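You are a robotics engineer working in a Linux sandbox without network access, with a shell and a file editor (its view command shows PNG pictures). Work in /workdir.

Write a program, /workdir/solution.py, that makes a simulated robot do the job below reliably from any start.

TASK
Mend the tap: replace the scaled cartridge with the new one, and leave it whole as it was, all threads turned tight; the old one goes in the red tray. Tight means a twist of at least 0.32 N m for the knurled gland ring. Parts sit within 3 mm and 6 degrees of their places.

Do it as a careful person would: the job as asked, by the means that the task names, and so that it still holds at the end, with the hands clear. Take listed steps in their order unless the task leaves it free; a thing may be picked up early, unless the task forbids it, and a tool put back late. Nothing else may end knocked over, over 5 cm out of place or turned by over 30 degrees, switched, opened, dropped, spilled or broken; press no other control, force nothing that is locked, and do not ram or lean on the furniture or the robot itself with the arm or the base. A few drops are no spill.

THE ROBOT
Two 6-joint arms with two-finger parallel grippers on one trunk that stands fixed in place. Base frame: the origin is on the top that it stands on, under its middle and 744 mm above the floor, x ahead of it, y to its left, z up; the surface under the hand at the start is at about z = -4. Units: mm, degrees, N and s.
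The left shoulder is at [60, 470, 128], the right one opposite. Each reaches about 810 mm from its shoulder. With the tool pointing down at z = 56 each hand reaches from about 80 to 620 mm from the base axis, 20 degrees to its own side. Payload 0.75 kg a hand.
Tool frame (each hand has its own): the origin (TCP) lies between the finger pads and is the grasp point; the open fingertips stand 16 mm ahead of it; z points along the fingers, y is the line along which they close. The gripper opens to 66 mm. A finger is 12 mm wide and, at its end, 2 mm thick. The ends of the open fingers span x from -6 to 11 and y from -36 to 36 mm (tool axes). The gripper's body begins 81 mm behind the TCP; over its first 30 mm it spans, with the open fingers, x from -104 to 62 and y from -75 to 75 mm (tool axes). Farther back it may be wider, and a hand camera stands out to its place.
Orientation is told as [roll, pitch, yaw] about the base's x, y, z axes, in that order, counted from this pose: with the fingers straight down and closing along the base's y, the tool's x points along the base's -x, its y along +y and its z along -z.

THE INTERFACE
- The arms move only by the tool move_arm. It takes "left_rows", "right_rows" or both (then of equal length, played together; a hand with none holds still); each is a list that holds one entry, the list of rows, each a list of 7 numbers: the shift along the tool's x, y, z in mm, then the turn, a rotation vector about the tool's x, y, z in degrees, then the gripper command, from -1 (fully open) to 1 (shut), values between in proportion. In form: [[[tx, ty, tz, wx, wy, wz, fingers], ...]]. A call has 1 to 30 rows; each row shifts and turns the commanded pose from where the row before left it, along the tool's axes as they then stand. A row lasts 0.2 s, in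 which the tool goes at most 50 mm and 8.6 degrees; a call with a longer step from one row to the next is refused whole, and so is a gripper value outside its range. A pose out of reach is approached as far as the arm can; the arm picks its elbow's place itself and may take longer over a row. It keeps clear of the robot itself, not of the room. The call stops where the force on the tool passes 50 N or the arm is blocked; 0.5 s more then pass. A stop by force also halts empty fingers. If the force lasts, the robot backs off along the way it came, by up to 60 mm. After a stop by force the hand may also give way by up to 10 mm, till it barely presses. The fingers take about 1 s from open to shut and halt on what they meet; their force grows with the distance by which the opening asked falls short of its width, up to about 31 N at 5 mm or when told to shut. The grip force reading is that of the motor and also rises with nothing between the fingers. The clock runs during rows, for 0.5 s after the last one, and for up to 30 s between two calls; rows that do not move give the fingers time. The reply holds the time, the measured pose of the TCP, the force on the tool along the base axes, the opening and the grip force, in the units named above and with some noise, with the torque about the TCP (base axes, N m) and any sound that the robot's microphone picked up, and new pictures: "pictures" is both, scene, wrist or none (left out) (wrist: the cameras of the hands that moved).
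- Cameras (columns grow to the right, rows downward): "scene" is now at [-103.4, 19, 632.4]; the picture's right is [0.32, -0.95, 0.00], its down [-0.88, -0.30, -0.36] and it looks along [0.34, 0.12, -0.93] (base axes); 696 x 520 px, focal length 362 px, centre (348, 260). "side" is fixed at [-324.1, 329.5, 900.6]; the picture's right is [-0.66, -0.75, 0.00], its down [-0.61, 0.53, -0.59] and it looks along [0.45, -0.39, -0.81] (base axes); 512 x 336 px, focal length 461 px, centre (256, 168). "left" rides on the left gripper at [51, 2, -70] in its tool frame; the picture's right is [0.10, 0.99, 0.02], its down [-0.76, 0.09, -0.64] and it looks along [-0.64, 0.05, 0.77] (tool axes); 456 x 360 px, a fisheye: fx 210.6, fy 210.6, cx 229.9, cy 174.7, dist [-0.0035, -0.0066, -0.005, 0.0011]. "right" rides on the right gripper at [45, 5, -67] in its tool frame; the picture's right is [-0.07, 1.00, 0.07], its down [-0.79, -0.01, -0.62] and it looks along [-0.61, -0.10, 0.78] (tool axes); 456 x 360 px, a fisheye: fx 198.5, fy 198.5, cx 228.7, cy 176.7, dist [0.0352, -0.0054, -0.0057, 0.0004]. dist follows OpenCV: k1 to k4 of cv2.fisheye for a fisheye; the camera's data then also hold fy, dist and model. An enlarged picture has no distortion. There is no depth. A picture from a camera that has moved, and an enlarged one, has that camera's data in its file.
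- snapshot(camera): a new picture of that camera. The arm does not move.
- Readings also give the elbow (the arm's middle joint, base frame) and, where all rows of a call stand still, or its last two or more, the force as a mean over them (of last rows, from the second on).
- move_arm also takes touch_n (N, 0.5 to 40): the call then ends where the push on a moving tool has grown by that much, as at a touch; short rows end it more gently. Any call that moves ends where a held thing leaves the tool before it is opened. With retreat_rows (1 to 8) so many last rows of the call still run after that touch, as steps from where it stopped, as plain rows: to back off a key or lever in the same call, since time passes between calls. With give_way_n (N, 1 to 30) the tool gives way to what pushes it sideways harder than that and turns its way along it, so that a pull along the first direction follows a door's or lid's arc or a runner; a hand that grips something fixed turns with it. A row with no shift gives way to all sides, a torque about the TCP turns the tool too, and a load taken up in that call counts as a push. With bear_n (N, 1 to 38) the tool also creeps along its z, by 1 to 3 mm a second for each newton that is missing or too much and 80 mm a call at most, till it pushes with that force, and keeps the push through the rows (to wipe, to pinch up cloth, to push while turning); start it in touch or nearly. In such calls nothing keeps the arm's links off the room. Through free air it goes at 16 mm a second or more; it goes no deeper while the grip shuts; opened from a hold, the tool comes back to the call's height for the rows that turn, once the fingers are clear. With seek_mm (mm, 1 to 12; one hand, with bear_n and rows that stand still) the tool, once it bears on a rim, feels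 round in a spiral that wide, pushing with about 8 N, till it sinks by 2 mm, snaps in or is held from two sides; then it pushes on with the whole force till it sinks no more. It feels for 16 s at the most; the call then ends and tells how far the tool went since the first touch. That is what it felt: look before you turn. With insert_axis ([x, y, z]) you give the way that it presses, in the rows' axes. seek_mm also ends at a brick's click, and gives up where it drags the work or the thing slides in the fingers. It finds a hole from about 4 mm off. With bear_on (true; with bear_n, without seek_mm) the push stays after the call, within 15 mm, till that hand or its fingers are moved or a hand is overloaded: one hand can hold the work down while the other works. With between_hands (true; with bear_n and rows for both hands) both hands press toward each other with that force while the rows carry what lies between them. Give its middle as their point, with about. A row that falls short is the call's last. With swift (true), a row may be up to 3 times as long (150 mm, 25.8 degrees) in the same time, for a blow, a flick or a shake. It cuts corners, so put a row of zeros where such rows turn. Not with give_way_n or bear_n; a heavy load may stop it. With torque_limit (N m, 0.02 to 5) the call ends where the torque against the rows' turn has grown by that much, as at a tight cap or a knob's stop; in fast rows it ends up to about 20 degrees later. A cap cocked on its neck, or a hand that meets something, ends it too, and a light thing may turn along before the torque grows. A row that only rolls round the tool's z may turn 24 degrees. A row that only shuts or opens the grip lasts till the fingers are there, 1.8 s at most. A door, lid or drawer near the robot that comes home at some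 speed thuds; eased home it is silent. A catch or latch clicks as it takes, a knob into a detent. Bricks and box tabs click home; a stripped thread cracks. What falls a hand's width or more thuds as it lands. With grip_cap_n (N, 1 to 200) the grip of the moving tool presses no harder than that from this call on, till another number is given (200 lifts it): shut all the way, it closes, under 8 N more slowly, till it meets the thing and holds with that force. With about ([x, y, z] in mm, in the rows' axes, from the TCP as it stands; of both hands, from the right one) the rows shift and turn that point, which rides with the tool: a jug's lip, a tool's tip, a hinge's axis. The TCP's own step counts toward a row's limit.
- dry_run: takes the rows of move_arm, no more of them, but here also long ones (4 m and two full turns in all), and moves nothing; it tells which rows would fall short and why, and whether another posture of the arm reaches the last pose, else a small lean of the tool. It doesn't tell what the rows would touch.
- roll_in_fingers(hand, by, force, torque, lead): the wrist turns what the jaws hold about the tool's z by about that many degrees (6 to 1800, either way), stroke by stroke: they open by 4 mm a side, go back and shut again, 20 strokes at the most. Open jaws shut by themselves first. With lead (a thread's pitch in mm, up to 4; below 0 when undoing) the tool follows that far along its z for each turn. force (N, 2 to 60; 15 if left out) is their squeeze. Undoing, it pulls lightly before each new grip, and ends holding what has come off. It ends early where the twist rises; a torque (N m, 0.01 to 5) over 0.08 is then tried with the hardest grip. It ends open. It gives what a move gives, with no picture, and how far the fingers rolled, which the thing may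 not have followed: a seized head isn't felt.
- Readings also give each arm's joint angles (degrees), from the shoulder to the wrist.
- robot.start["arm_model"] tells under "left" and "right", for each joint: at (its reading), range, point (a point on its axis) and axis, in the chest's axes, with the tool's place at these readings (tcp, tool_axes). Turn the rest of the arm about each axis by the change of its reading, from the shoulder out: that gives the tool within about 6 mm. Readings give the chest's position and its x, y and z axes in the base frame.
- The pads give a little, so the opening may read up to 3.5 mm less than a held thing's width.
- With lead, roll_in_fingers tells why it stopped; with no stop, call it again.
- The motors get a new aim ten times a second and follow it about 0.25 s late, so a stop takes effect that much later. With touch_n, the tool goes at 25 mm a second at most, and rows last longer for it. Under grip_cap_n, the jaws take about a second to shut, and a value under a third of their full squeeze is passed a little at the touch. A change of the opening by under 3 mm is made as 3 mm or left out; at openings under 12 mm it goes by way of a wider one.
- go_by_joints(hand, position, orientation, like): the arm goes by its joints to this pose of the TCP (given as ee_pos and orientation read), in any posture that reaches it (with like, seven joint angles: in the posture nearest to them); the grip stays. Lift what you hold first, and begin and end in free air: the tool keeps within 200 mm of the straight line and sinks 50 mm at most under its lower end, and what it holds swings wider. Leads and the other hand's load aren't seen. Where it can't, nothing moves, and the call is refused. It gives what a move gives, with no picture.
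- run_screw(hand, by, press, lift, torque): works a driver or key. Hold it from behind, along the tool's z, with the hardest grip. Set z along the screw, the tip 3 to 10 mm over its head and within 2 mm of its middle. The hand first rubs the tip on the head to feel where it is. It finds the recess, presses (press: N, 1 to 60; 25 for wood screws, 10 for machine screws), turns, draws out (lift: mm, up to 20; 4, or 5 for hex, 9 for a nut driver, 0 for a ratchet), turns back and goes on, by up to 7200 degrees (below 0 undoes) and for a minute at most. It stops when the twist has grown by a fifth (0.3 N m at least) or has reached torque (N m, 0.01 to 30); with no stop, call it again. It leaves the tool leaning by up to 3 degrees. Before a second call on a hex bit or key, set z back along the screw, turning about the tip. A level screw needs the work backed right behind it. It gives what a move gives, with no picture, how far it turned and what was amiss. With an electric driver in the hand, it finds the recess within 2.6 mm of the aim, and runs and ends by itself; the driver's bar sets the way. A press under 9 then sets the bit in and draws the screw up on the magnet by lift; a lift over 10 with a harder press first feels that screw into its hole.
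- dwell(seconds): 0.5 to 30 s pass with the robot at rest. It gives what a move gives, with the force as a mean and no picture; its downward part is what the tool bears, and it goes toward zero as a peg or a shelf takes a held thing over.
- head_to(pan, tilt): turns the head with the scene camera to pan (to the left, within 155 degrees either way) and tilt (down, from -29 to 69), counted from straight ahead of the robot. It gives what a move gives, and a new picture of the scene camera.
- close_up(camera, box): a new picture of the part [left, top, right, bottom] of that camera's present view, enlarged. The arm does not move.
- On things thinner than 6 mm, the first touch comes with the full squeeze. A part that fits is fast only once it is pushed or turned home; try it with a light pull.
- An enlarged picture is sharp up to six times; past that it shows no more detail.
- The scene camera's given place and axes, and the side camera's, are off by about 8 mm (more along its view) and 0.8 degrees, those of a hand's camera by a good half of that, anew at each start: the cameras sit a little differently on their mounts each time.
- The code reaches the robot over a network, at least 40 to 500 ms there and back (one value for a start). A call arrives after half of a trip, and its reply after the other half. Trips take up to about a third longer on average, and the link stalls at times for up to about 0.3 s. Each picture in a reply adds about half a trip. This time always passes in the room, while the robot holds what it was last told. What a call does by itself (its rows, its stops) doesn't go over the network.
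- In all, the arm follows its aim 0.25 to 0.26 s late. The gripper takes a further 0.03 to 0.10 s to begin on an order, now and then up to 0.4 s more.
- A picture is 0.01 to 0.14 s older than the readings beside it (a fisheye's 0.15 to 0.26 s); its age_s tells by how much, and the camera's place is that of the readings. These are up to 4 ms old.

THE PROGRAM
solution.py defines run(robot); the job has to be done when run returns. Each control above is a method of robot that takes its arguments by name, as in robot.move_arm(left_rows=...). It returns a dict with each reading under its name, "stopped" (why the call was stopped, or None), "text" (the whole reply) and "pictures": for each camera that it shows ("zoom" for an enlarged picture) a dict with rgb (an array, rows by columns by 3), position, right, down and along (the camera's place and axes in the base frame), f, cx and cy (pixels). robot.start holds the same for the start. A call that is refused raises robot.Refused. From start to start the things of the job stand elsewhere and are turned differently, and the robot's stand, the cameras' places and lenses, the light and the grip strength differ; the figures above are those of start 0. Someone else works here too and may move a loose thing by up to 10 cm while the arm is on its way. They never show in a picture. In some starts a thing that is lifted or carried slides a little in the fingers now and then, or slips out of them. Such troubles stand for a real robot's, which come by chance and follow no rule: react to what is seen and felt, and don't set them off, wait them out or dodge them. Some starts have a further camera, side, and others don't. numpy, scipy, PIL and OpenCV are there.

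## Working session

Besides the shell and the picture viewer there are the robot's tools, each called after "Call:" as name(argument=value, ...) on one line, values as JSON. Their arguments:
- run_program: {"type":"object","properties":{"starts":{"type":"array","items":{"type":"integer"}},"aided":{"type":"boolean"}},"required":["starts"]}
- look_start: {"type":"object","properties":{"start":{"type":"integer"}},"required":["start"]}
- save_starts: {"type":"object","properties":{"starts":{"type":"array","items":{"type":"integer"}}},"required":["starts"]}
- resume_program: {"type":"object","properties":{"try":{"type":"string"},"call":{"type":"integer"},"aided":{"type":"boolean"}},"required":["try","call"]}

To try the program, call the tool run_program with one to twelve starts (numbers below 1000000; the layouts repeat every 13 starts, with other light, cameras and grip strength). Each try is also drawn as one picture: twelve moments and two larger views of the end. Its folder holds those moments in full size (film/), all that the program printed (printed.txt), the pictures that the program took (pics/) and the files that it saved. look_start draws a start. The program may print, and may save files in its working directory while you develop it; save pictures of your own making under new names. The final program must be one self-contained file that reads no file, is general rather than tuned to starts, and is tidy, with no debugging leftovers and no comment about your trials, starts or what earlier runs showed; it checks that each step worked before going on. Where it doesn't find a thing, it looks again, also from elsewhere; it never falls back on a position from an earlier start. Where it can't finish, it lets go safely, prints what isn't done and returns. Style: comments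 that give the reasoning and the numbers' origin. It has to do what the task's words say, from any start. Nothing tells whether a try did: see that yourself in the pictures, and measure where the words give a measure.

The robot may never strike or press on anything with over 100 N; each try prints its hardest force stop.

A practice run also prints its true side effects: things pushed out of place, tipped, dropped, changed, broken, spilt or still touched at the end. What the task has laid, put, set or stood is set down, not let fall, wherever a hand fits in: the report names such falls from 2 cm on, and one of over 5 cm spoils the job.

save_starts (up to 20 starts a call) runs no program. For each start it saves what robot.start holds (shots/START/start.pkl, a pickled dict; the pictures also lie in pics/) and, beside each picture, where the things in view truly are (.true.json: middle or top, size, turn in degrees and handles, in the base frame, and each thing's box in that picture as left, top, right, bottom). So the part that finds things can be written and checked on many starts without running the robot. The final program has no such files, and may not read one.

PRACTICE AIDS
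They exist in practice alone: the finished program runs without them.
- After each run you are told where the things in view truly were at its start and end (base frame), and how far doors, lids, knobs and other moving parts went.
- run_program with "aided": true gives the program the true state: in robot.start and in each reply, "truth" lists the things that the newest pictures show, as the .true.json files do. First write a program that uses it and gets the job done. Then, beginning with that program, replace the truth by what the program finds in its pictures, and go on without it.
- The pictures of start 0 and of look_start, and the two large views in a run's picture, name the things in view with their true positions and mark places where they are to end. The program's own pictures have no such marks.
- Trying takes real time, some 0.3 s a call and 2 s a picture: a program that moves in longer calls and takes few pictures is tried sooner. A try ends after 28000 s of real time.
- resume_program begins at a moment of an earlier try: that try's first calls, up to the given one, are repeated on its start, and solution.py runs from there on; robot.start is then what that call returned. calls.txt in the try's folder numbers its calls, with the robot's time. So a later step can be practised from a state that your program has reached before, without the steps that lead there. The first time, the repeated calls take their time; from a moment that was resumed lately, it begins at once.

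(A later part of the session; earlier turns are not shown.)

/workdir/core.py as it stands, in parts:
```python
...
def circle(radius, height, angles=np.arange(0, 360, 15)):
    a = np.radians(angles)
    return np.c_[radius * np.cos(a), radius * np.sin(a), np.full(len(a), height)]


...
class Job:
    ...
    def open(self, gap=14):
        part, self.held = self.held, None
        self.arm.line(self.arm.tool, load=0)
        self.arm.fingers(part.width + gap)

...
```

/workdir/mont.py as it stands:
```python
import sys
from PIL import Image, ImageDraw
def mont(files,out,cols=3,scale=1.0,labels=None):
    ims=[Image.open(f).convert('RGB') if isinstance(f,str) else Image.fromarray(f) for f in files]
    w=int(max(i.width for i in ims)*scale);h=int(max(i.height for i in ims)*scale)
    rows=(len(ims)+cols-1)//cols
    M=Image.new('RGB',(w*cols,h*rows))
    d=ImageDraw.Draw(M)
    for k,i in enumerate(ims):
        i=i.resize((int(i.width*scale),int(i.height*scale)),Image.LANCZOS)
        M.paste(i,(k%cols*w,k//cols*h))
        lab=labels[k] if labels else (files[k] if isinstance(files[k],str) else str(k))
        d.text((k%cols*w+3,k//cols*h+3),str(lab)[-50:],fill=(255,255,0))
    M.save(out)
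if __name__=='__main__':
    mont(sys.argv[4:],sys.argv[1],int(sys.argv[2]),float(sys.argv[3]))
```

```bash
cd /workdir && cat src/30_tapfit.py src/35_parts.py src/50_survey.py
```

```text
# ---------------------------------------------------------------- the tap as a gauge
# The tap's frame: origin on the table under the pillar, x along the spout.
# Sizes were measured in close-ups and hold for a knob 40 mm wide; the whole
# tap is some percent larger or smaller, and that scale is found each time.

BLOCK_X, BLOCK_Y, BLOCK_TOP = (-52.3, 118.9), (-52.3, 52.3), 25.5
LABEL_X, LABEL_Y = (33.3, 100.5), (26.5, 45.9)
KNOB_EDGE = (20.0, 136.3)  # radius and height of the seated knob's upper edge
PILLAR = np.vstack([circle(27, 25), circle(26, 106), circle(23, 143)])
SPOUT = np.array([[x, y, z] for x in (0, 98) for y in (-11, 11) for z in (46, 88)])

# Hue, its spread and least saturation, after balancing on the table's grey.
WOOD = (34, 20, 0.22)
BLUE = (218, 35, 0.4)
BRASS = (37, 20, 0.4)
RED = (0, 19, 0.5)


def corners_of(xs, ys):
    return np.array([(xs[0], ys[0]), (xs[1], ys[0]), (xs[1], ys[1]), (xs[0], ys[1])])


def tap_edges(eye, with_knob):
    """Points and directions of the edges across which wood ends or the knob begins."""
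    edges = []
    block = corners_of(BLOCK_X, BLOCK_Y)
    for first, last in zip(block, np.roll(block, -1, 0)):
        outward = np.array([last[1] - first[1], first[0] - last[0]])
        height = 0 if (eye[:2] - first) @ outward > 0 else BLOCK_TOP  # is that side in view?
        edges.append(line_points([*first, height], [*last, height], 40))
    label = corners_of(LABEL_X, LABEL_Y)[::-1]
    for first, last in zip(label, np.roll(label, -1, 0)):
        edges.append(line_points([*first, BLOCK_TOP], [*last, BLOCK_TOP], int(length(last - first) / 3)))
    if with_knob:
        near = np.degrees(np.arccos(min(1, KNOB_EDGE[0] / length(eye[:2])))) + 10
        far_arc = bearing(eye) + np.linspace(near, 360 - near, 40)
        edges.append((circle(*KNOB_EDGE, far_arc), circle(1, 0, far_arc - 90)))
    return joined(edges)


def sight_tap(picture, frame, with_knob, reaches, hidden):
    """Fits the camera's pose to those of the tap's edges that nothing hides."""
    def edges_from(frame):
        points, tangents = tap_edges(frame[:3, 3], with_knob)
        pixels = picture.pixels(points, frame)
        behind_tap = (sample(picture.covered([PILLAR, SPOUT], frame), pixels) > 0) & (points[:, 2] <= BLOCK_TOP)
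        free = ~behind_tap & (sample(hidden, pixels) == 0)
        return points[free], tangents[free]

    warmth = picture.rgb[..., 0] - picture.rgb[..., 2]
    return fit_edges(picture, warmth, edges_from, frame, np.full(6, 20), reaches)


def aim_at_block(picture, frame):
    """Swings the camera's pose so that the block's outline covers most wood."""
    box = np.array([[*corner, z] for corner in corners_of(BLOCK_X, BLOCK_Y) for z in (0, BLOCK_TOP)])
    block = picture.covered([box], frame)[::4, ::4]
    border = cv2.dilate(block, np.ones((9, 9), np.uint8))
    template = (2.0 * block - border) * (1 - picture.covered([PILLAR, SPOUT], frame)[::4, ::4])
    reach = int(picture.f * 0.25 / 4)  # readings and mount are off by 12 degrees at the most
    wood = np.pad(picture.coloured(WOOD)[::4, ::4].astype(np.float32), reach)
    match = cv2.matchTemplate(wood, template.astype(np.float32), cv2.TM_CCORR)
    shift = 4.0 * (np.array(cv2.minMaxLoc(match)[3]) - reach)
    middle = picture.pixels(box.mean(0), frame) - picture.centre
    seen, expected = unit([*(middle + shift), picture.f]), unit([*middle, picture.f])
    return frame @ pose(axes=turn(np.degrees(np.cross(seen, expected))))


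def tap_guesses(picture, table):
    """Poses of the tap, best first: a blue blob with the block's wood round its foot."""
    wood = cv2.blur(picture.coloured(WOOD).astype(np.float32), (3, 3))
    x, y = (grid.ravel() for grid in np.mgrid[-80:148:6, -81:82:6])
    on_block = (x > BLOCK_X[0]) & (x < BLOCK_X[1]) & (abs(y) < BLOCK_Y[1])
    points = np.c_[x, y, np.full(len(x), BLOCK_TOP)]
    _, _, stats, middles = cv2.connectedComponentsWithStats(picture.coloured(BLUE).astype(np.uint8))
    guesses = []
    for middle in middles[1:][stats[1:, cv2.CC_STAT_AREA] > 60]:
        place = picture.on_level(middle, table + KNOB_EDGE[1] - 7)
        frames = [pose([*place[:2], table], turn(UP * yaw)) for yaw in range(0, 360, 3)]
        woods = [sample(wood, picture.pixels(carry(frame, points))) for frame in frames]
        scores = [seen[on_block].mean() - seen[~on_block].mean() for seen in woods]
        guesses.append((max(scores), frames[int(np.argmax(scores))]))
    return [frame for score, frame in sorted(guesses, key=lambda g: -g[0]) if score > 0.25]


# A finger's outline from the hand's camera, in the tool's frame with y counted
# from the pad: its back, its end and its inner edge. Measured at several openings.
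FINGER_EDGES = np.array([[(11.5, 8.8, 0), (8.1, 1.8, 16.5)], [(8.1, 0, 16.5), (-1.8, 0, 16.5)],
                         [(-1.8, 0, 16.5), (-8.2, 1.8, 0)]])
TIP = 16.5


def sight_fingers(picture, mount, width):
    """Fits the camera's pose on the hand to the black fingertips."""
    left = [line_points(*(edge + [0, width / 2, 0]), 15) for edge in FINGER_EDGES]
    edges = joined(left + [(points * [1, -1, 1], tangents * [-1, 1, -1]) for points, tangents in left])
    darkness = -np.minimum(picture.value, 0.9)
    shifts = grid(*[np.arange(-18, 19, 1.5)] * 2, np.arange(-21, 22, 3)) @ mount[:3, :3].T
    mount = shift_onto(picture, darkness, edges, mount, shifts, 6)
    return fit_edges(picture, darkness, lambda _: edges, mount, [9, 9, 9, 0.3, 0.3, 0.3], (10, 6, 4))


# ---------------------------------------------------------------- the loose parts

class Part:
    """A turned part. Its frame has the origin under its middle and z along its axis.

    `profile` gives radius and height from foot to top, `marks` the clear
    circles on its upper side, `seat` the height of its foot in the tap, and
    `hold` the radius and height at which the fingertips take it.
    """

    def __init__(self, name, colour, scale, profile, marks, seat, hold):
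        self.name, self.colour = name, colour
        self.profile, self.marks = np.array(profile) * scale, np.array(marks) * scale
        self.radius, self.height = self.profile.max(0)
        self.seat, self.width, self.hold = seat * scale, 2 * hold[0] * scale, hold[1] * scale
        self.frame = None  # where it was last seen or left

    def solids(self):
        return [np.vstack([circle(*rim, np.arange(0, 360, 6)) for rim in rims])
                for rims in zip(self.profile, self.profile[1:])]

    def edges(self, picture, frame, hidden):
        """Its outline and its marks, but for what the mask `hidden` covers."""
        eye, angles = frame[:3, 3], np.arange(0, 360, 6)

        def rim(radius, height):
            return circle(radius, height, angles), circle(np.sign(eye[2] - height), 0, angles + 90)

        edges = [rim(*size) for size in self.profile]
        for (radius, low), (upper, high) in zip(self.profile, self.profile[1:]):
            if radius == upper < length(eye[:2]) and high - low > 5:
                side = np.degrees(np.arccos(radius / length(eye[:2])))
                left, right = circle(radius, 0, bearing(eye) + np.array([-side, side]))
                edges += [line_points(right + UP * low, right + UP * high, 10),
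                          line_points(left + UP * high, left + UP * low, 10)]
        solids = self.solids()

        def outside(edge, mask, gap):
            pixels, normals = edge_normals(picture, *edge, frame)
            free = sample(mask, pixels + gap * normals) == 0
            return edge[0][free], edge[1][free]

        edges = [outside(joined(edges), picture.covered(solids, frame), 1.5)]
        for radius, height in self.marks:
            if unit(eye - UP * height)[2] > 0.5:
                above = [solid for solid in solids if solid[:, 2].mean() > height + 2]
                edges.append(outside(rim(radius, height), picture.covered(above, frame), 0))
        return outside(joined(edges), hidden, 0)


def parts_at(scale):
    """The knob, the ring and the old and the new cartridge, as measured in close-ups."""
    cartridge = dict(profile=[(11.5, 0), (12, 2), (12, 28.5), (14.8, 28.5), (14.8, 31.7), (9.3, 31.7), (9.3, 46),
                              (3.65, 46), (3.65, 61.3), (2.9, 62.5)],
                     marks=[(2.9, 62.5), (9.3, 46)], seat=68.5, hold=(9.3, 35))
    return (Part("the knob", BLUE, scale,
                 profile=[(19.7, 0), (19.7, 15), (20, 15), (20, 19.7), (16.1, 23.8), (8.4, 24.3)],
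                 marks=[(8.5, 23.8)], seat=116.5, hold=(19.5, 3)),
            Part("the gland ring", None, scale, profile=[(22.8, 0), (22.8, 14.2), (21.3, 16)],
                 marks=[(10.2, 16), (22.8, 14.2)], seat=89, hold=(23, 2.5)),
            Part("the old cartridge", None, scale, **cartridge),
            Part("the new cartridge", BRASS, scale, **cartridge))


def finger_solids(width):
    """Both fingers in the tool's frame, out to where they leave the camera's view."""
    back, _, inner = FINGER_EDGES
    left = np.array([back[1], inner[0], 4 * back[0] - 3 * back[1], 4 * inner[1] - 3 * inner[0],
                     (4 * back[0] - 3 * back[1]) * [1, 0, 1]]) + [0, width / 2, 0]
    return [left, left * [1, -1, 1]]


# ---------------------------------------------------------------- the survey

class Survey:
    """Finds together where the tap is and how the arms and the cameras are off.

    The tap is screwed down, so each picture of its block gives a camera's true
    pose. Joint offsets and a camera's seat on its bracket explain these poses
    to about 0.3 mm and 0.1 degrees.
    """

    # How far each unknown may be off: the tap's x, y, z, yaw and scale (%); a
    # camera's shift and turn in its own axes; an arm's joint offsets.
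    SPREADS = {"tap": [50, 50, 7, 30, 3], "scene": [7, 7, 15, 0.7, 0.7, 0.7],
               "left": [5, 5, 9, 0.4, 0.4, 0.4, 0.8, 0.8, 0.8, 3, 2, 2],
               "right": [5, 5, 9, 0.4, 0.4, 0.4, 0.8, 0.8, 0.8, 3, 2, 2]}

    def __init__(self, robot, arms):
        self.robot, self.arms = robot, arms
        self.first_guess = self.tap = pose(UP * -4.0)  # the table is at about -4
        self.scale, self.scene_seat = 1.0, np.eye(4)
        self.spreads = np.concatenate(list(self.SPREADS.values()))
        self.unknowns = np.zeros(len(self.spreads))
        self.sightings = []
        self.head = robot.start["pictures"]["scene"]

    @property
    def table(self):
        return self.tap[2, 3]

    def on_tap(self, points):
        return carry(self.tap, np.asarray(points, float) * self.scale)

    def from_tap(self, frame):
        """A pose in the frame and at the scale of the tap's model."""
        out = inverse(self.tap) @ frame
        out[:3, 3] /= self.scale
        return out

    def adopt(self, unknowns):
        self.unknowns = unknowns
        tap, scene, left, right = np.split(unknowns, [5, 11, 23])
        self.tap = self.first_guess @ pose(tap[:3], turn(UP * tap[3]))
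        self.scale = 1 + tap[4] / 100
        self.scene_seat = nudge(scene)
        for arm, own in ((self.arms["left"], left), (self.arms["right"], right)):
            arm.mount, arm.offsets = arm.told_mount @ nudge(own[:6]), own[6:]

    def camera(self, name, state=None):
        """A camera's true pose, now or in an earlier state of the head or the motors."""
        if name == "scene":
            return (told_frame(self.head) if state is None else state) @ self.scene_seat
        arm = self.arms[name]
        return arm.chain((arm.motors if state is None else state) + arm.offsets)[0] @ arm.mount

    def misses(self, unknowns):
        self.adopt(unknowns)
        out = [unknowns / self.spreads]
        for name, state, seen, weight in self.sightings:
            expected = self.arms[name].mount if state is None else self.from_tap(self.camera(name, state))
            off = expected @ inverse(seen)
            out.append(weight @ np.r_[off[:3, 3], turn_vector(off)])
        return np.concatenate(out)

    def add(self, name, state, fit, doubt):
        """Takes in a fit of edges, if it is good; `doubt` is what the model leaves over."""
        seen, information, share = fit
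        if share < 0.7:
            return False
        spread = np.linalg.inv(information) + np.diag(np.repeat(doubt, 3)) ** 2
        self.sightings.append((name, state, seen, np.linalg.cholesky(np.linalg.inv(spread)).T))
        self.adopt(least_squares(self.misses, self.unknowns, x_scale=self.spreads,
                                 loss="soft_l1", f_scale=3, max_nfev=20, ftol=1e-4).x)
        return True

    def overview(self, pan=None):
        reply = (self.robot.snapshot(camera="scene") if pan is None
                 else self.robot.head_to(pan=pan, tilt=68))
        self.head = reply["pictures"]["scene"]
        return Picture(self.head, self.camera("scene"))

    def close_up(self, name, points):
        """An enlarged picture that takes in these points."""
        frame = self.camera(name)
        seen = carry(inverse(frame), points)
        flat = np.clip(seen[:, :2] / np.maximum(seen[:, 2:], 1), -1.3, 1.3)
        window = np.array([flat.min(0), flat.max(0)])
        lens = self.head if name == "scene" else self.arms[name].lens
        box = window
        if name != "scene":
            # The robot shows what spans the box's corners once the fisheye's
            # bend (radius = angle, near enough) is taken out.
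            box = np.arctan(window)
            for _ in range(12):
                corners = corners_of(*box.T)
                corners = unit(corners) * np.tan(np.minimum(length(corners), 1.3))[:, None]
                box = box + 0.25 * (window - [corners.min(0), corners.max(0)]).clip(-0.3, 0.3)
        size = np.array(lens["rgb"].shape[1::-1])
        box = box * lens["f"] + [lens["cx"], lens["cy"]]
        low = np.clip(box[0], 0, size - 24)
        high = np.clip(box[1], low + 24, size)
        data = self.robot.close_up(camera=name, box=[int(v) for v in (*low, *high)])["pictures"]["zoom"]
        return Picture(data, frame)

    def sight(self, name, with_knob=False, rough=False):
        """Looks at the block and, if its edges fit, adds what that tells."""
        margin = 35 if rough else 10
        outline = [[x, y, z] for x in (BLOCK_X[0] - margin, BLOCK_X[1] + margin)
                   for y in (BLOCK_Y[0] - margin, BLOCK_Y[1] + margin) for z in (0, BLOCK_TOP)]
        picture = self.close_up(name, self.on_tap(np.vstack([outline, PILLAR]) if with_knob else outline))
        guess = self.from_tap(picture.frame)
        if rough:
            guess = aim_at_block(picture, guess)
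        reaches = (30, 20, 12, 6, 3) if rough else (12, 6, 3)
        state = told_frame(self.head) if name == "scene" else self.arms[name].motors
        return self.add(name, state, sight_tap(picture, guess, with_knob, reaches, picture.black()), [0.25, 0.1])

    def sight_fingers(self, arm):
        picture = self.close_up(arm.side, carry(arm.tool, grid([-20, 25], [-42, 42], [0, 30])))
        fit = sight_fingers(picture, arm.mount, arm.width)
        return fit[2] > 0.9 and self.add(arm.side, None, fit, [0.2, 2])
```

```bash
cd /workdir && cat dev.py build.sh show.sh pics.py st.py; ls runs | tail -15
```

```text
# ---- DEV ONLY
import pickle, time, traceback, io, zlib, base64
LOG = []
OUT = []
SV = []
JOB = []
BASE = globals().get('BASE', 0)
np.set_printoptions(precision=2, suppress=True, linewidth=200)
def say(*a):
    OUT.append(f"[{len(LOG)-1}] " + " ".join(str(round(float(x), 2)) if isinstance(x, (float, np.floating)) else str(x) for x in a))
def truth():
    for e in LOG[::-1]:
        if e['r'].get('truth'):
            return {t['name']: t for t in e['r']['truth'][::-1]}
    return {}
def saytruth():
    if truth(): say('TRUTH', *[f"{n.split()[0]}:{t.get('centre') or t.get('top')} y{t['yaw']:.0f} t{t.get('tilt')}".replace('.0','') for n, t in truth().items() if n not in ('leaflet','red tray')])
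class P(pickle.Pickler):
    def persistent_id(s, o):
        if isinstance(o, Spy): return 'robot'
        if isinstance(o, np.ndarray) and o.size > 50000: return ('a', o.shape)
        if isinstance(o, type) and globals().get(o.__name__) is o and o.__module__ == Spy.__module__: return ('c', o.__name__)
def freeze():
    b = io.BytesIO(); P(b).dump(JOB[0] if JOB else SV[0]); return zlib.compress(b.getvalue())
def thaw(robot):
    class U(pickle.Unpickler):
        def persistent_load(s, p):
            return robot if p == 'robot' else np.zeros(p[1], np.uint8) if p[0] == 'a' else globals()[p[1]]
    o = U(io.BytesIO(zlib.decompress(base64.b64decode(STATE)))).load()
    if isinstance(o, Survey): SV.append(o)
    else: JOB.append(o); SV.append(o.survey)
    return o
def mark(name=''):
    if SV: LOG[-1]['state'] = freeze()
    if name: say('=====', name); LOG[-1]['step'] = name
class Spy:
    def __init__(s, robot):
        s._r = robot; s.start = robot.start; s.Refused = robot.Refused
        LOG.extend([dict(n='none', k={}, r={'pictures': {}})] * BASE)
        LOG.append(dict(n='start', k={}, r=robot.start))
    def __getattr__(s, n):
        def f(**k):
            try: r = getattr(s._r, n)(**k)
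            except s.Refused as e:
                say('REFUSED', n, e); raise
            LOG.append(dict(n=n, k=k, r=r))
            return r
        return f
_note = Arm.note
def note(s, reply):
    _note(s, reply)
    T = s.tool; e = Rotation.from_matrix(T[:3, :3] @ FINGERS_DOWN).as_euler('xyz', degrees=True)
    ex = [l for l in reply['text'].split('\n') if not l.startswith(('left_', 'right_', 'chest', 'head', 'clock', 'left joints', 'right joints', 'stops so far'))]
    say('   ', s.side[0], 't', reply['clock'], T[:3, 3].round(1), e.round(1), 'F', s.force, 'Tz', s.torque[2], 'w', s.width, s.squeeze, *ex)
Arm.note = note
_send = Arm.send
def send(s, *a, **k):
    o = _send(s, *a, **k)
    if not JOB: mark()
    return o
Arm.send = send
_pinit = Picture.__init__
def pinit(s, data, frame):
    _pinit(s, data, frame); s.index = len(LOG) - 1
    if LOG:
        LOG[-1]['frame'] = frame
        if SV: LOG[-1].update(tap=SV[0].tap, scale=SV[0].scale, tools={k: a.tool for k, a in SV[0].arms.items()}, widths={k: a.width for k, a in SV[0].arms.items()}, told={k: a.told_mount for k, a in SV[0].arms.items()})
Picture.__init__ = pinit
_sinit = Survey.__init__
def sinit(s, *a):
    _sinit(s, *a); SV.append(s)
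Survey.__init__ = sinit
_fe = fit_edges
def fit_edges(picture, image, edges_from, frame, *a, **k):
    o = _fe(picture, image, edges_from, frame, *a, **k)
    d = o[0] @ inverse(frame); who = traceback.extract_stack()[-2].name
    at = [0, 0, 100] if who == 'sight_tap' else [0, 0, 0]
    if who.startswith('sight'): say('   fit', who, 'share', o[2], 'moved', carry(d, at) - at, turn_vector(d))
    LOG[picture.index].setdefault('draw', []).append((picture.pixels(edges_from(o[0])[0], o[0]), o[2]))
    return o
_jf = Job.fit
def jfit(s, part, frame, shifts, spreads, camera=None):
    o = _jf(s, part, frame, shifts, spreads, camera)
    d = inverse(frame) @ o[0]; key = {'the old cartridge': 'scaled', 'the new cartridge': 'new'}.get(part.name, part.name.split()[-1])
    t = [t for t in LOG[-1]['r'].get('truth') or [] if key in t['name']]
    say('   SEE', part.name, 'share', o[1], 'moved', d[:3, 3], turn_vector(d)[:2], 'centre', carry(o[0], UP * part.height / 2).round(1), 'tilt %.1f' % np.degrees(np.arccos(o[0][2, 2])), *[(t['centre'], t['tilt']) for t in t])
    LOG[-1]['see'] = (part.name, frame, o[0], o[1], list(spreads), s.arm.side)
    return o
Job.fit = jfit
_run = run
def run(robot):
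    t0 = time.process_time()
    try: _run(Spy(robot))
    except Exception:
        say(traceback.format_exc()); print(traceback.format_exc().strip().split('\n')[-1][-150:], [l for l in OUT if '=====' in l][-1:])
    finally:
        if SV: say('survey', SV[0].tap[:3, 3], SV[0].scale * 100, *np.split(SV[0].unknowns, [5, 11, 17, 23, 29])[1:])
        say('cpu', time.process_time() - t0)
        open('out.txt', 'w').write('\n'.join(OUT) + '\n'); pickle.dump(LOG, open('log.pkl', 'wb'))
#!/bin/bash
# build.sh -> final solution;  build.sh dev [x.py [RUN CALL]] -> with logging (an experiment's run, a resumed state)
cd /workdir
: > tmp/state.py
if [ -n "$3" ]; then python3 -c "
import pickle,base64
L=pickle.load(open('$3/log.pkl','rb'));print('BASE=${5:-$4}');print('STATE=',base64.b64encode(L[$4]['state']));print('STEP=',repr(L[$4].get('step')))" > tmp/state.py; fi
if [ -z "$1" ]; then cat src/*.py > solution.py; else cat src/*.py $2 tmp/state.py dev.py > solution.py; fi
python3 -c "import ast;ast.parse(open('solution.py').read())"; cat src/*.py > core.py
#!/bin/bash
# show.sh RUN FROM TO : compact log lines between two call numbers
awk -F'[][]' -v a=$2 -v b=$3 '$2>=a && $2<=b' runs/$1*/out.txt | tr -s ' ' | sed 's/\[ /[/g; s/ t [0-9.]* / /' | cut -c1-${4:-170}
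import sys,pickle,cv2
from mont import mont
L=pickle.load(open(sys.argv[1]+'/log.pkl','rb'))
ims=[];lab=[]
for a in sys.argv[4:]:
    rg=range(int(a.split('-')[0]),int(a.split('-')[-1])+1)
    for i in rg:
        if i<len(L):
            for c,p in L[i]['r']['pictures'].items():
                im=p['rgb'].copy()
                D=L[i].get('draw',[])
                for px,sh in sorted(D,key=lambda d:d[1])[-1:] if len(D)>2 else D:
                    for x,y in px:
                        if abs(x)+abs(y)<5000: cv2.circle(im,(int(x*8),int(y*8)),8,(0,255,0) if sh>.6 else (255,0,0),-1,cv2.LINE_AA,3)
                if c=='zoom' and im.shape[1]==696: im=im[32:488,120:576]
                ims.append(im);lab.append(f"{i} {L[i]['k'].get('camera',c)}")
mont(ims,'tmp/a.png',int(sys.argv[2]),float(sys.argv[3]),lab)
import pickle,io,zlib,numpy as np,core
from core import *
np.set_printoptions(precision=2,suppress=True,linewidth=200)
def thaw(b):
    class U(pickle.Unpickler):
        def persistent_load(s,p): return None if p=='robot' else np.zeros(p[1],np.uint8) if p[0]=='a' else getattr(core,p[1])
    return U(io.BytesIO(zlib.decompress(b))).load()
def log(run):
    import glob
    return pickle.load(open(sorted(glob.glob(f'/workdir/runs/{run}*/log.pkl'))[0] if '/' not in run else run+'/log.pkl','rb'))
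027_start7
028_start7
029_start7
030_start104
030_start105
030_start106
030_start107
030_start108
030_start109
030_start110
030_start112
030_start113
030_start114
030_start115
030_start116
```

```bash
cd /workdir && for s in 104 115 105; do echo "### $s"; grep -n "=====" runs/030_start$s/out.txt | tr '\n' ' '; echo; tail -32 runs/030_start$s/out.txt | grep -v "^  \|^Traceback" | tr -s ' ' | cut -c1-200 | tail -14; done
```

```text
### 104
3:[0] ===== look_round 24:[25] ===== pull_knob 62:[64] ===== undo_ring 143:[146] ===== loosen_old 199:[195] ===== bin_old 237:[234] ===== insert_new 
[232] l t 418.4 [158.7 257. 53.1] [ -0.4 -8.4 -65.1] F [ 0. 2.8 -1.5] Tz 0.01 w 18.5 32.0
[233] l t 419.9 [158.7 257. 53.1] [ -0.4 -8.4 -65.1] F [-0.6 1.8 -4.3] Tz 0.01 w 33.4 0.0
[234] l t 423.1 [160. 256.3 181. ] [ -0.2 -8.7 -65.1] F [ 1.2 -1.6 -9.1] Tz 0.03 w 33.4 0.1
[234] TRUTH scaled:[152, 261, 32] y-78 t0 blue:[22, -171, 8] y-56 t0 knurled:[53, -262, 4] y124 t0 new:[110, -191, 28] y-107 t0
[234] ===== insert_new
[235] l t 426.2 [276.1 390.9 329.9] [ -0. -0.1 -20. ] F [ -8.7 2.3 -12.1] Tz 0.04 w 33.4 0.1
[237] SEE the new cartridge share 0.09 moved [-15.03 12.22 0.66] [-0.4 0.43] centre [ 471.6 -332.3 28.8] tilt 0.6 ([110.0, -191.0, 28.0], 0)
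[238] SEE the new cartridge share 0.15 moved [-14.27 2.76 0.33] [ 0.12 -0.08] centre [ 474.8 -179.5 28.4] tilt 0.1 ([110.0, -191.0, 28.0], 0)
[239] SEE the new cartridge share 0.45 moved [-0.25 -0.27 1.19] [-0.32 -0.1 ] centre [ 114.8 -191.6 29.3] tilt 0.3 ([110.0, -191.0, 28.0], 0)
[239] Traceback (most recent call last):
<run_path>.Trouble: the new cartridge is nowhere to be seen

[239] survey [116.72 -55.1 -4.09] 103.31 [-1.62 3.82 5.09 0.66 0.51 0.36] [-2.15 -0.72 8.07 -0.1 -0.06 -0.04] [-0.13 0.16 0.39 0.81 -1.95 0.31] [ 2.09 -5.08 4.52 -0.49 -0.1 -0.15] [-0.55 -0.02 -0.31 -
[239] cpu 4.4
### 115
3:[0] ===== look_round 
[0] l t 0.0 [299.9 470.5 325.7] [-0.1 0.4 -0. ] F [ 0.3 -0.4 -0.5] Tz 0.0 w 66.0 0.1
[0] r t 0.0 [ 268.5 -321.5 350.6] [-0.3 0.3 -0. ] F [-0.4 -0.8 -0.3] Tz 0.04 w 66.0 0.1
[0] ===== look_round
[1] l t 1.8 [275.1 391.8 334.1] [ 0.2 -1. -19.8] F [ 9.8 -1.9 6.8] Tz -0.04 w 66.0 0.2
[2] l t 2.8 [273.5 392.3 330.5] [ 0.2 -0.3 -19.8] F [ 9. -2.5 9. ] Tz -0.02 w 66.0 0.2
[3] r t 4.7 [ 274.7 -391.4 333.9] [ 0.4 -1. 19.9] F [10.2 4. 10.1] Tz -0.06 w 66.0 0.0
[4] r t 5.5 [ 274.3 -391.6 330.4] [ 0.3 -0.6 20.1] F [9.6 1.7 9.7] Tz 0.02 w 66.0 0.1
[6] fit sight_tap share 0.18 moved [ -3.82 -8.64 -30.52] [ 4.27 2.11 -4.22]
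[6] Traceback (most recent call last):
<run_path>.Trouble: the tap is nowhere to be seen

[6] survey [ 136.3 -127.72 -4. ] 100.0 [0. 0. 0. 0. 0. 0.] [0. 0. 0. 0. 0. 0.] [0. 0. 0. 0. 0. 0.] [0. 0. 0. 0. 0. 0.] [0. 0. 0. 0. 0. 0.]
[6] cpu 0.13
### 105
3:[0] ===== look_round 24:[25] ===== pull_knob 61:[63] ===== undo_ring 150:[153] ===== loosen_old 206:[202] ===== bin_old 
[207] l t 323.2 [ 111.8 -121.9 175.4] [ 0. -20. -85.2] F [-1.3 18.9 -4.1] Tz 0.04 w 66.0 0.1
[208] fit sight_tap share 1.0 moved [-0.48 -1.25 0.13] [ 1.12 -0.77 0.04]
[209] l t 325.6 [ 111. -120.2 125.7] [ 0. -19. -85.1] F [ 2.3 -20.6 4.7] Tz 0.0 w 66.0 0.1
[210] l t 326.9 [ 110.6 -120.2 121.9] [ -0.1 -19. -85. ] F [ 2.2 -28.1 2.4] Tz -0.02 w 66.0 0.1
[211] l t 328.6 [ 111. -121.2 128.5] [ 0. -19.2 -85.1] F [ 0.2 3.7 -8.8] Tz -0.02 w 66.0 0.1
[212] l t 329.7 [ 110.1 -120.5 128.7] [ 0.1 -19.6 -85.2] F [ 2.9 -26.8 2.9] Tz 0.01 w 66.0 0.1
[213] l t 331.0 [ 109.8 -120.6 129.7] [ -0. -19.5 -85.1] F [-1.5 1.6 -8.3] Tz 0.02 w 66.0 0.0
[214] l t 332.2 [ 110.2 -120.8 132.5] [ 0.1 -20. -85.3] F [ 2.8 -24.2 1.1] Tz -0.01 w 66.0 0.0
[215] l t 333.8 [ 110.1 -120.8 132.6] [ 0.1 -20. -85.2] F [ 1.4 -15.8 0.6] Tz 0.0 w 28.9 32.9
[215] Traceback (most recent call last):
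<run_path>.Trouble: the fingers missed the old cartridge

[215] survey [ 109.57 -122.08 -7.57] 100.82 [ 7.35 3.38 -1.25 0.5 0.12 -0.47] [ 2.65 1.09 -5.8 0.03 0.01 0.12] [ 0.08 -0.28 0.06 1.28 0.43 3.39] [-7.28 0.42 2.74 -0.09 0.32 0.34] [ 0.76 0.07 -0.24 -1.
[215] cpu 4.62
```

```bash
cd /workdir && cat > p2.py <<'E'
import sys,pickle,cv2,glob
from mont import mont
ims=[];lab=[];cache={}
for a in sys.argv[3:]:
    run,idx=a.split(':')
    d=sorted(glob.glob('runs/'+run.replace('_','_start')))[0]
    L=cache.setdefault(d,None) or pickle.load(open(d+'/log.pkl','rb')); cache[d]=L
    for q in idx.split(','):
      for i in range(int(q.split('-')[0]),int(q.split('-')[-1])+1):
        if i<len(L):
            for c,p in L[i]['r']['pictures'].items():
                im=p['rgb'].copy()
                D=L[i].get('draw',[])
                for px,sh in sorted(D,key=lambda d:d[1])[-1:] if len(D)>2 else D:
                    for x,y in px:
                        if abs(x)+abs(y)<5000: cv2.circle(im,(int(x*8),int(y*8)),8,(0,255,0) if sh>.6 else (255,0,0),-1,cv2.LINE_AA,3)
                if im.shape[1]==696: im=cv2.resize(im,(480,360),interpolation=cv2.INTER_AREA)
                ims.append(im);lab.append(f"{run.split('_')[1]}:{i} {L[i]['k'].get('camera',c)}")
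mont(ims,'tmp/a.png',int(sys.argv[1]),float(sys.argv[2]),lab)
E
cat mont.py; rm -f tmp/a.png; python3 p2.py 3 1 030_104:236,239 030_115:5,6 030_105:208; ./show.sh 030_start105 153 206 150
```

```text
import sys
from PIL import Image, ImageDraw
def mont(files,out,cols=3,scale=1.0,labels=None):
    ims=[Image.open(f).convert('RGB') if isinstance(f,str) else Image.fromarray(f) for f in files]
    w=int(max(i.width for i in ims)*scale);h=int(max(i.height for i in ims)*scale)
    rows=(len(ims)+cols-1)//cols
    M=Image.new('RGB',(w*cols,h*rows))
    d=ImageDraw.Draw(M)
    for k,i in enumerate(ims):
        i=i.resize((int(i.width*scale),int(i.height*scale)),Image.LANCZOS)
        M.paste(i,(k%cols*w,k//cols*h))
        lab=labels[k] if labels else (files[k] if isinstance(files[k],str) else str(k))
        d.text((k%cols*w+3,k//cols*h+3),str(lab)[-50:],fill=(255,255,0))
    M.save(out)
if __name__=='__main__':
    mont(sys.argv[4:],sys.argv[1],int(sys.argv[2]),float(sys.argv[3]))
[153] r [35.1 -239.9 180.4] [-0.2 -0.4 130.8] F [1. 0.1 -10.1] Tz 0.0 w 60.3 0.0
[153] TRUTH scaled:[107, -121, 92] y-99 t0 blue:[136, -255, 4] y-147 t0 knurled:[32, -241, 0] y97 t0 new:[67, -342, 23] y-125 t0
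[153] ===== loosen_old
[154] r [35.1 -239.9 180.4] [-0.3 -0.4 130.8] F [0. -2.1 -1.8] Tz 0.03 w 66.0 0.0
[156] r [110.9 -119.6 176.8] [-0. -0.1 81.9] F [-3.2 -13.5 -5.7] Tz 0.03 w 66.0 0.1
[157] fit sight_tap share 1.0 moved [-0.58 0.75 0.13] [-0.14 0.11 0.2 ]
[158] r [109.9 -121.1 113. ] [-0.1 0.2 81.7] F [0.9 3.5 6.8] Tz 0.03 w 66.0 0.0
[159] r [109.8 -120.3 113.7] [0. 0.1 81.7] F [-2.1 -11.4 -3.4] Tz 0.01 w 66.0 0.0
[160] r [110.3 -118.8 114.5] [0. -0.2 81.8] F [-3.5 -14.3 -0.3] Tz 0.0 w 17.8 33.1
[161] r [109.9 -120.1 115.2] [-0.1 0.2 81.8] F [-1.9 -7.6 -21.6] Tz 0.01 w 17.8 32.9
[162] r [110.1 -120.1 116.7] [-0.1 0.1 81.8] F [-2.6 -4.7 -23.1] Tz 0.0 w 17.8 33.2
[163] r [109.9 -121.3 118.2] [-0.1 0.5 81.9] F [-2.8 -10.6 -34.3] Tz -0.01 w 17.8 33.1
[164] r [110.1 -120.5 122. ] [-0.1 0.1 81.7] F [-1.7 -9.3 -23.6] Tz -0.04 w 17.8 32.9
[165] r [110.1 -120.5 122. ] [0. 0.1 81.7] F [-2.1 -9.9 -1.5] Tz -0.04 w 17.8 33.1
[166] r [110.1 -120.5 122. ] [0. 0.1 81.7] F [0.1 1.4 0. ] Tz 0.01 w 17.8 33.1
[167] r [110. -120.6 122. ] [0. 0.1 81.7] F [-1.1 -8. -5.3] Tz -0.04 w 23.8 0.0
[168] r [110.1 -119.8 120.3] [0. 0.1 81.9] F [-1.6 -5. 3.1] Tz 0.0 w 23.8 0.1
[169] r [109.9 -120. 119.1] [0. 0.1 81.8] F [0.9 6.3 6.6] Tz 0.0 w 23.8 0.0
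[170] r [110. -119.3 118.6] [0. -0.2 81.8] F [0.1 3.8 6.7] Tz 0.01 w 23.8 0.1
[171] r [110. -119.5 117.8] [0. -0.1 81.8] F [-1. 0.6 6. ] Tz -0.04 w 23.8 0.1
[172] r [110. -119.5 117.7] [0. -0.1 81.9] F [-0.6 2. 10.9] Tz -0.03 w 23.8 0.0
[172] flange at 7.62
[172] TRUTH scaled:[106, -122, 98] y-99 t3 blue:[136, -255, 4] y-147 t0 knurled:[32, -241, 0] y97 t0 new:[67, -342, 23] y-125 t0
[173] r [110.1 -119.6 118.6] [0.1 -0. 81.9] F [-1.8 -8.2 -7.6] Tz 0.0 w 23.8 0.0
[174] r [110.2 -119.7 118.6] [0. -0. 81.9] F [-1. -8.3 -2. ] Tz 0.0 w 17.8 33.7
[175] r [110.1 -120.5 119. ] [0. 0.3 81.9] F [-1.8 -9. -24.6] Tz -0.04 w 17.8 32.9
[176] r [110. -120.8 121.2] [0. -0.1 81.9] F [-1.6 -9.6 -23.6] Tz -0.03 w 17.8 33.5
[177] r [110. -121.1 121.5] [0.1 0.3 81.8] F [-1. -8.7 -28.4] Tz -0.04 w 17.8 32.8
[178] r [109.7 -121.4 125.5] [0.1 0.1 81.8] F [-1.6 -9.5 -26.6] Tz -0.09 w 17.8 33.0
[179] r [109.7 -121.2 125.7] [0. 0.6 81.8] F [-2.1 -13.4 -27.6] Tz -0.04 w 17.8 33.4
[180] r [110.3 -120. 127.8] [0. 0.2 81.8] F [-2.1 -12.2 -22.6] Tz -0.01 w 17.8 33.4
[181] r [110.4 -120. 127.8] [0.1 0.2 81.8] F [-0.1 0.2 1.8] Tz -0.03 w 17.8 33.2
[182] r [110.4 -120. 127.8] [0.1 0.2 81.8] F [-1.6 -6.4 -1.1] Tz -0.03 w 17.8 33.1
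[183] r [110.3 -120. 127.8] [0.1 0.2 81.8] F [-1.2 -0.8 -0.2] Tz 0.04 w 23.8 0.0
[184] r [110. -120.6 125.9] [0.1 0.1 81.8] F [1.5 10.2 10.3] Tz 0.03 w 23.8 0.0
[185] r [109.9 -120.5 125.9] [0.1 0.1 81.8] F [-0.4 -0.5 11.4] Tz -0.02 w 23.8 0.0
[186] r [110. -120.3 125.8] [0.1 -0. 81.8] F [-0.6 2.5 13.4] Tz 0.02 w 23.8 0.1
[186] flange at 15.72
[186] TRUTH scaled:[106, -122, 107] y-99 t3 blue:[136, -255, 4] y-147 t0 knurled:[32, -241, 0] y97 t0 new:[67, -342, 23] y-125 t0
[187] r [110. -120.3 125.8] [0.2 -0. 81.8] F [-2.3 -7.4 -3.3] Tz -0.06 w 23.8 0.1
[188] r [110.1 -120.2 125.9] [0.1 -0. 81.8] F [-0.8 -6.7 0. ] Tz 0.01 w 17.8 32.8
[189] r [110.1 -120.2 126. ] [0.1 -0. 81.8] F [-1.9 -11.8 -10.1] Tz 0.01 w 17.8 32.9
[190] r [110.1 -119.9 126.2] [0.1 -0.5 81.8] F [-2.5 -12.5 -9. ] Tz -0.01 w 17.8 32.7
[191] r [110.1 -119.8 126.3] [0.1 0.1 81.8] F [-2.7 -12.2 -9.4] Tz -0.02 w 17.8 32.8
[192] r [110. -119.9 126.4] [0.1 -0. 81.8] F [-2.6 -12.4 -8.4] Tz 0.0 w 17.8 33.2
[193] r [110. -121.1 126.9] [0.1 0.4 81.8] F [-1.9 -8.9 -17.3] Tz -0.03 w 17.8 32.7
[194] r [110.5 -120.3 136.5] [0.1 -0.7 81.9] F [-1.8 -7.6 -7.9] Tz -0.05 w 17.8 32.9
[195] r [110.7 -120.6 132.1] [0.2 -0.4 81.9] F [-1.2 -6.1 13.2] Tz 0.05 w 17.8 32.8
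[196] r [110.7 -120.6 132.1] [0.2 -0.4 81.9] F [-2. -2.8 -0.2] Tz -0.01 w 17.8 33.0
[197] r [111. -120.6 132.1] [0.2 -0.4 81.9] F [-1.2 -2.4 -0.6] Tz -0.02 w 23.8 0.0
[198] r [111.4 -119.1 131.5] [0. -0.3 81.9] F [-2.9 -15.7 -2.1] Tz -0.01 w 23.9 0.4
[199] r [111.5 -119. 131.4] [0. -0.2 81.9] F [1.2 6.6 9.2] Tz 0.01 w 23.9 0.1
[200] r [111.5 -118.8 130.5] [0. -0.3 81.9] F [0.1 7.5 10.3] Tz -0.01 w 23.9 0.2
[201] r [111.5 -118.8 130.5] [0. -0.3 81.9] F [1.7 9.4 13.6] Tz 0.03 w 23.9 0.6
[201] flange at 20.45
[201] TRUTH scaled:[107, -121, 112] y-100 t0 blue:[136, -255, 4] y-147 t0 knurled:[32, -241, 0] y97 t0 new:[67, -342, 23] y-125 t0
[202] r [112.3 -117.5 174.6] [0. -0.2 81.9] F [-0.7 -1.1 -9. ] Tz 0.01 w 23.8 0.0
[202] TRUTH scaled:[107, -121, 111] y-100 t1 blue:[136, -255, 4] y-147 t0 knurled:[32, -241, 0] y97 t0 new:[67, -342, 23] y-125 t0
[202] ===== bin_old
[203] r [274.2 -393.4 330.9] [-0.1 -0.6 20.1] F [0.3 0.7 -9.8] Tz 0.0 w 23.8 0.0
[205] l [275.7 390.8 327.3] [0. 0. -20.] F [7.3 -4.9 4.1] Tz -0.01 w 66.0 0.1
```

View /workdir/tmp/a.png

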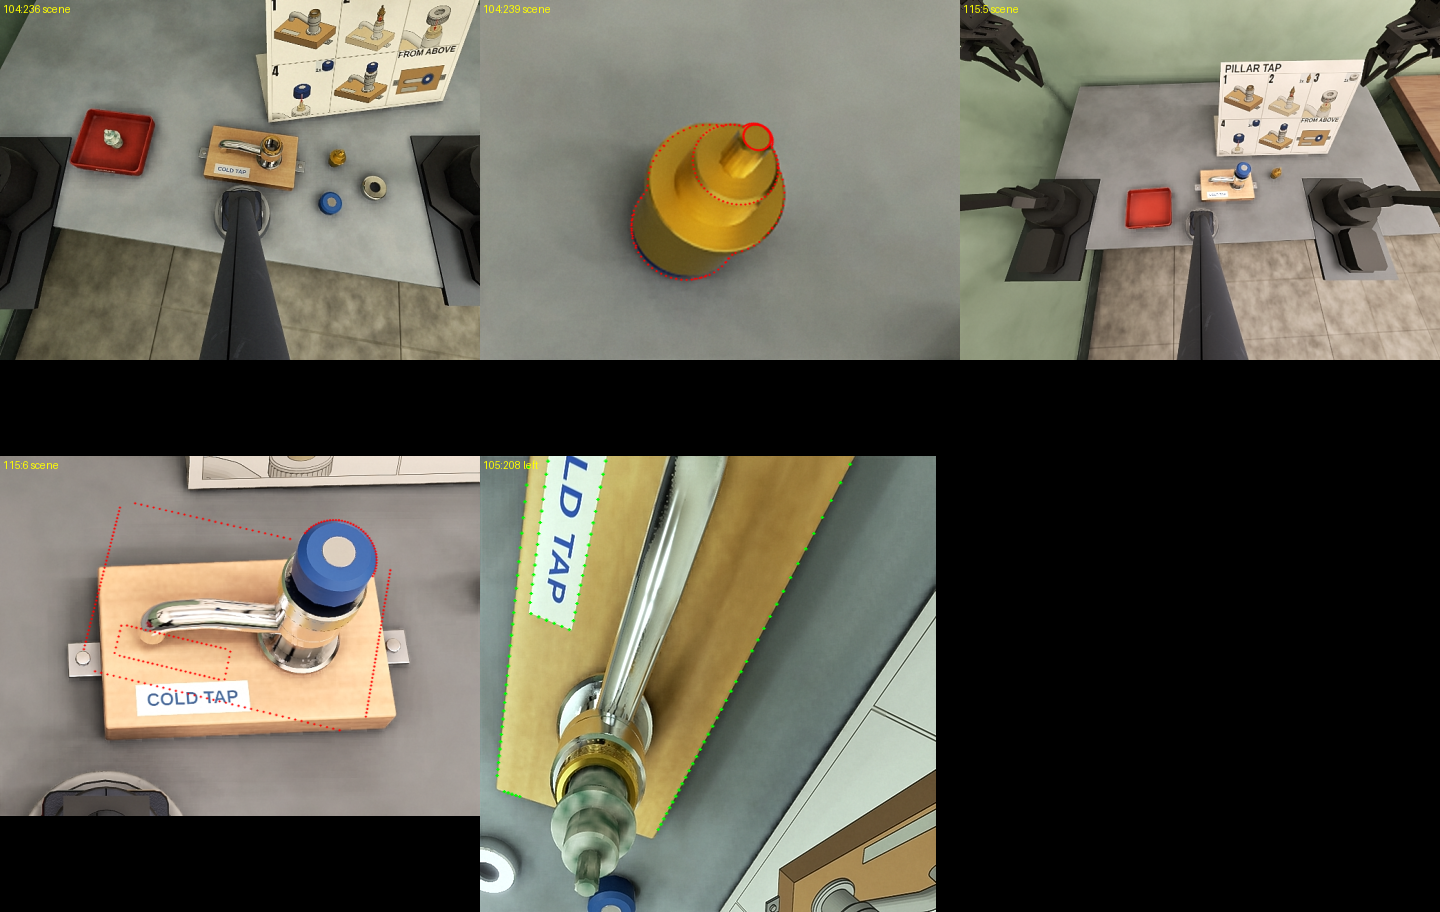

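```bash
cd /workdir && grep -n "=====" runs/030_start106/out.txt | tr '\n' ' '; echo; ./show.sh 030_start106 60 140 210 | tail -42; ls runs/030_start106 runs/030_start106/film | head -30
```

```text
3:[0] ===== look_round 24:[25] ===== pull_knob 65:[67] ===== undo_ring 
[90] r [138.9 -88.5 100.8] [0.2 0.1 -129.9] F [-1.6 -3.3 0.2] Tz -0.03 w 44.5 32.6
[91] r [139.4 -88.6 100.8] [0.3 0.2 -129.9] F [0.3 -3.2 -0.9] Tz -0.04 w 59.4 0.1
[92] r [138.9 -88.1 100.9] [0.2 -0.1 -69.7] F [0.4 0.9 -0.3] Tz 0.04 w 59.4 0.0
[93] r [137.9 -88.6 103.3] [-0.1 -0.3 -71.7] F [0.2 -0.8 -7. ] Tz 0.05 w 59.4 0.0
[94] r [138.7 -88.4 103.3] [-0. -0.3 -72. ] F [2.2 6.7 -0.2] Tz 0.04 w 45.1 32.7
[95] r [138.7 -88.4 103.3] [-0.1 -0.3 -50.6] F [-0.5 1.8 0.2] Tz -0.1 w 45.1 32.7
[96] r [138.8 -88.5 104.3] [0.2 -0.2 -130.1] F [0.7 4.1 -0.3] Tz -0.08 w 45.1 32.7
[97] r [138.7 -88.5 104.3] [0.3 -0.1 -129.8] F [0.6 1.5 -0.4] Tz 0.0 w 45.1 32.9
[98] r [138.4 -88.5 104.3] [0.2 -0.2 -129.9] F [-0.8 0.4 -1.8] Tz 0.02 w 60.2 0.1
[99] r [138.6 -88.5 104.3] [0. -0.2 -69.3] F [-0.3 -0.1 -1.3] Tz 0.01 w 60.2 0.1
[100] r [138.7 -88.4 104.3] [0. -0.2 -70.2] F [2.1 2.4 -0.4] Tz 0.06 w 45.1 32.9
[101] r [138.6 -88.4 104.4] [-0. -0.3 -50.7] F [-1. -2.9 -0.5] Tz -0.11 w 45.1 32.9
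[102] r [138.9 -88.4 105.2] [0.3 0. -129.8] F [-1.2 -5.6 0.5] Tz 0.03 w 45.1 32.7
[103] r [138.9 -88.4 105.2] [0.3 0.1 -129.6] F [-1.2 -2.4 -7.7] Tz 0.08 w 45.1 32.3
[104] r [138.9 -88.4 105.3] [0.3 0.1 -129.6] F [-1.8 -12.1 -21.2] Tz 0.16 w 45.1 32.6
[105] r [138.9 -88.4 105.3] [0.3 0. -129.8] F [0.9 -1. -0.5] Tz 0.04 w 45.1 33.1
[106] r [138.9 -88.4 105.3] [0.3 0. -129.8] F [2.7 2.9 0.1] Tz 0.02 w 45.1 32.8
[107] r [139.3 -88.4 105.2] [0.5 0.1 -129.8] F [1.3 2.8 0. ] Tz -0.02 w 60.2 0.1
[108] r [138.9 -87.3 105.5] [0.3 -0. -69.4] F [0.7 6. -0.2] Tz -0.01 w 60.2 0.0
[109] r [139.3 -87.8 105.3] [0.2 -0. -71.8] F [0.1 11.9 -0.8] Tz 0.07 w 60.2 0.1
[110] r [138.6 -88.8 104.4] [-0.1 0.1 -71.9] F [3.3 15.6 1.9] Tz 0.01 w 44.8 33.1
[111] r [138.7 -88.8 104.5] [0. 0.2 -50.9] F [0.6 8.1 2.3] Tz -0.09 w 44.8 33.0
[112] r [138.5 -89.1 104.7] [-0.1 -0.1 -130.4] F [0.5 11.1 0.7] Tz -0.09 w 44.8 33.0
[113] r [138.6 -89.1 106.4] [0.1 -0.2 -130.4] F [0.2 7.1 -4.3] Tz -0.02 w 44.8 32.7
[114] r [138.7 -88.8 106.7] [-0. -0.1 -130.4] F [1.4 8.1 -6.7] Tz 0.03 w 44.8 32.7
[115] r [138.7 -89.1 109.4] [-0.1 0.1 -130.4] F [0.5 4.3 -7.5] Tz -0.03 w 44.8 32.8
[116] r [138.5 -89.1 109.8] [-0.2 -0.1 -130.3] F [-1.1 -1.7 -5.5] Tz -0.02 w 44.8 32.6
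[117] r [138.9 -88.2 111.4] [-0.3 0.1 -130.3] F [-1.2 -4.5 -7.4] Tz -0.01 w 44.8 32.9
[118] r [138.7 -88.9 111.7] [-0.2 -0.1 -130.3] F [-0.2 0.8 -9.3] Tz 0.02 w 44.8 32.5
[119] r [139.1 -88.8 114.3] [-0.4 0.1 -130.3] F [0.9 5.1 -6.3] Tz -0.07 w 44.8 32.9
[120] r [139.1 -88.9 114.4] [-0.3 0.1 -130.3] F [0.2 -0.2 -9.2] Tz 0.05 w 44.8 33.3
[121] r [139.8 -86.8 117.5] [-0.5 0.4 -130.4] F [0.5 1.6 -8.7] Tz 0.05 w 44.8 33.5
[122] r [138.9 -88.7 117.5] [-0.2 -0.1 -130.3] F [2.7 6.8 -6.8] Tz 0.02 w 44.8 32.7
[123] r [138.9 -88.5 119.4] [-0.3 0.1 -130.3] F [0.8 4.2 -7.8] Tz -0.03 w 44.8 32.9
[124] r [139.1 -88.7 121.9] [-0.4 0.3 -130.4] F [0.6 3.4 -9. ] Tz 0.01 w 44.8 33.0
[125] r [139.3 -89.2 122. ] [-0.3 0.2 -130.3] F [0.8 -1.2 -6.7] Tz 0.03 w 44.8 32.7
[126] r [139.4 -88. 123.6] [-0.3 0.3 -130.3] F [-0.1 -2.1 -8.6] Tz 0.05 w 44.8 32.6
[127] r [139.6 -87.5 128.8] [-0.5 0.7 -130.3] F [0. 2.1 -8.8] Tz 0.03 w 45.4 0.1
[128] r [139.7 -87.7 129.6] [-0.4 0.6 -130.3] F [-1.3 -3.4 0.7] Tz 0.01 w 6.4 32.6 stopped in row 1 (right hand): the held thing left the tool; the commanded pose is now the measured one
[128] Traceback (most recent call last):
[128] survey [138.96 -88.7 -7.53] 99.51 [-4.07 3.02 1.11 0.74 -0.33 0.33] [-1.39 -3.21 -2.8 -0.19 0.13 0.07] [-1.25 0.08 0.28 2.86 -1.91 -0.97] [0.89 6.29 5.85 0.21 -0.28 -0.26] [-1.35 -0.39 0.07 2.68 0.58 -1.5
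[128] cpu 3.24
runs/030_start106:
calls.txt
film
film.png
log.pkl
out.txt
pics
printed.txt
solution.py

runs/030_start106/film:
00_0s.png
01_14s.png
02_31s.png
03_43s.png
04_62s.png
05_78s.png
06_96s.png
07_118s.png
08_144s.png
09_160s.png
10_190s.png
11_217s.png
```

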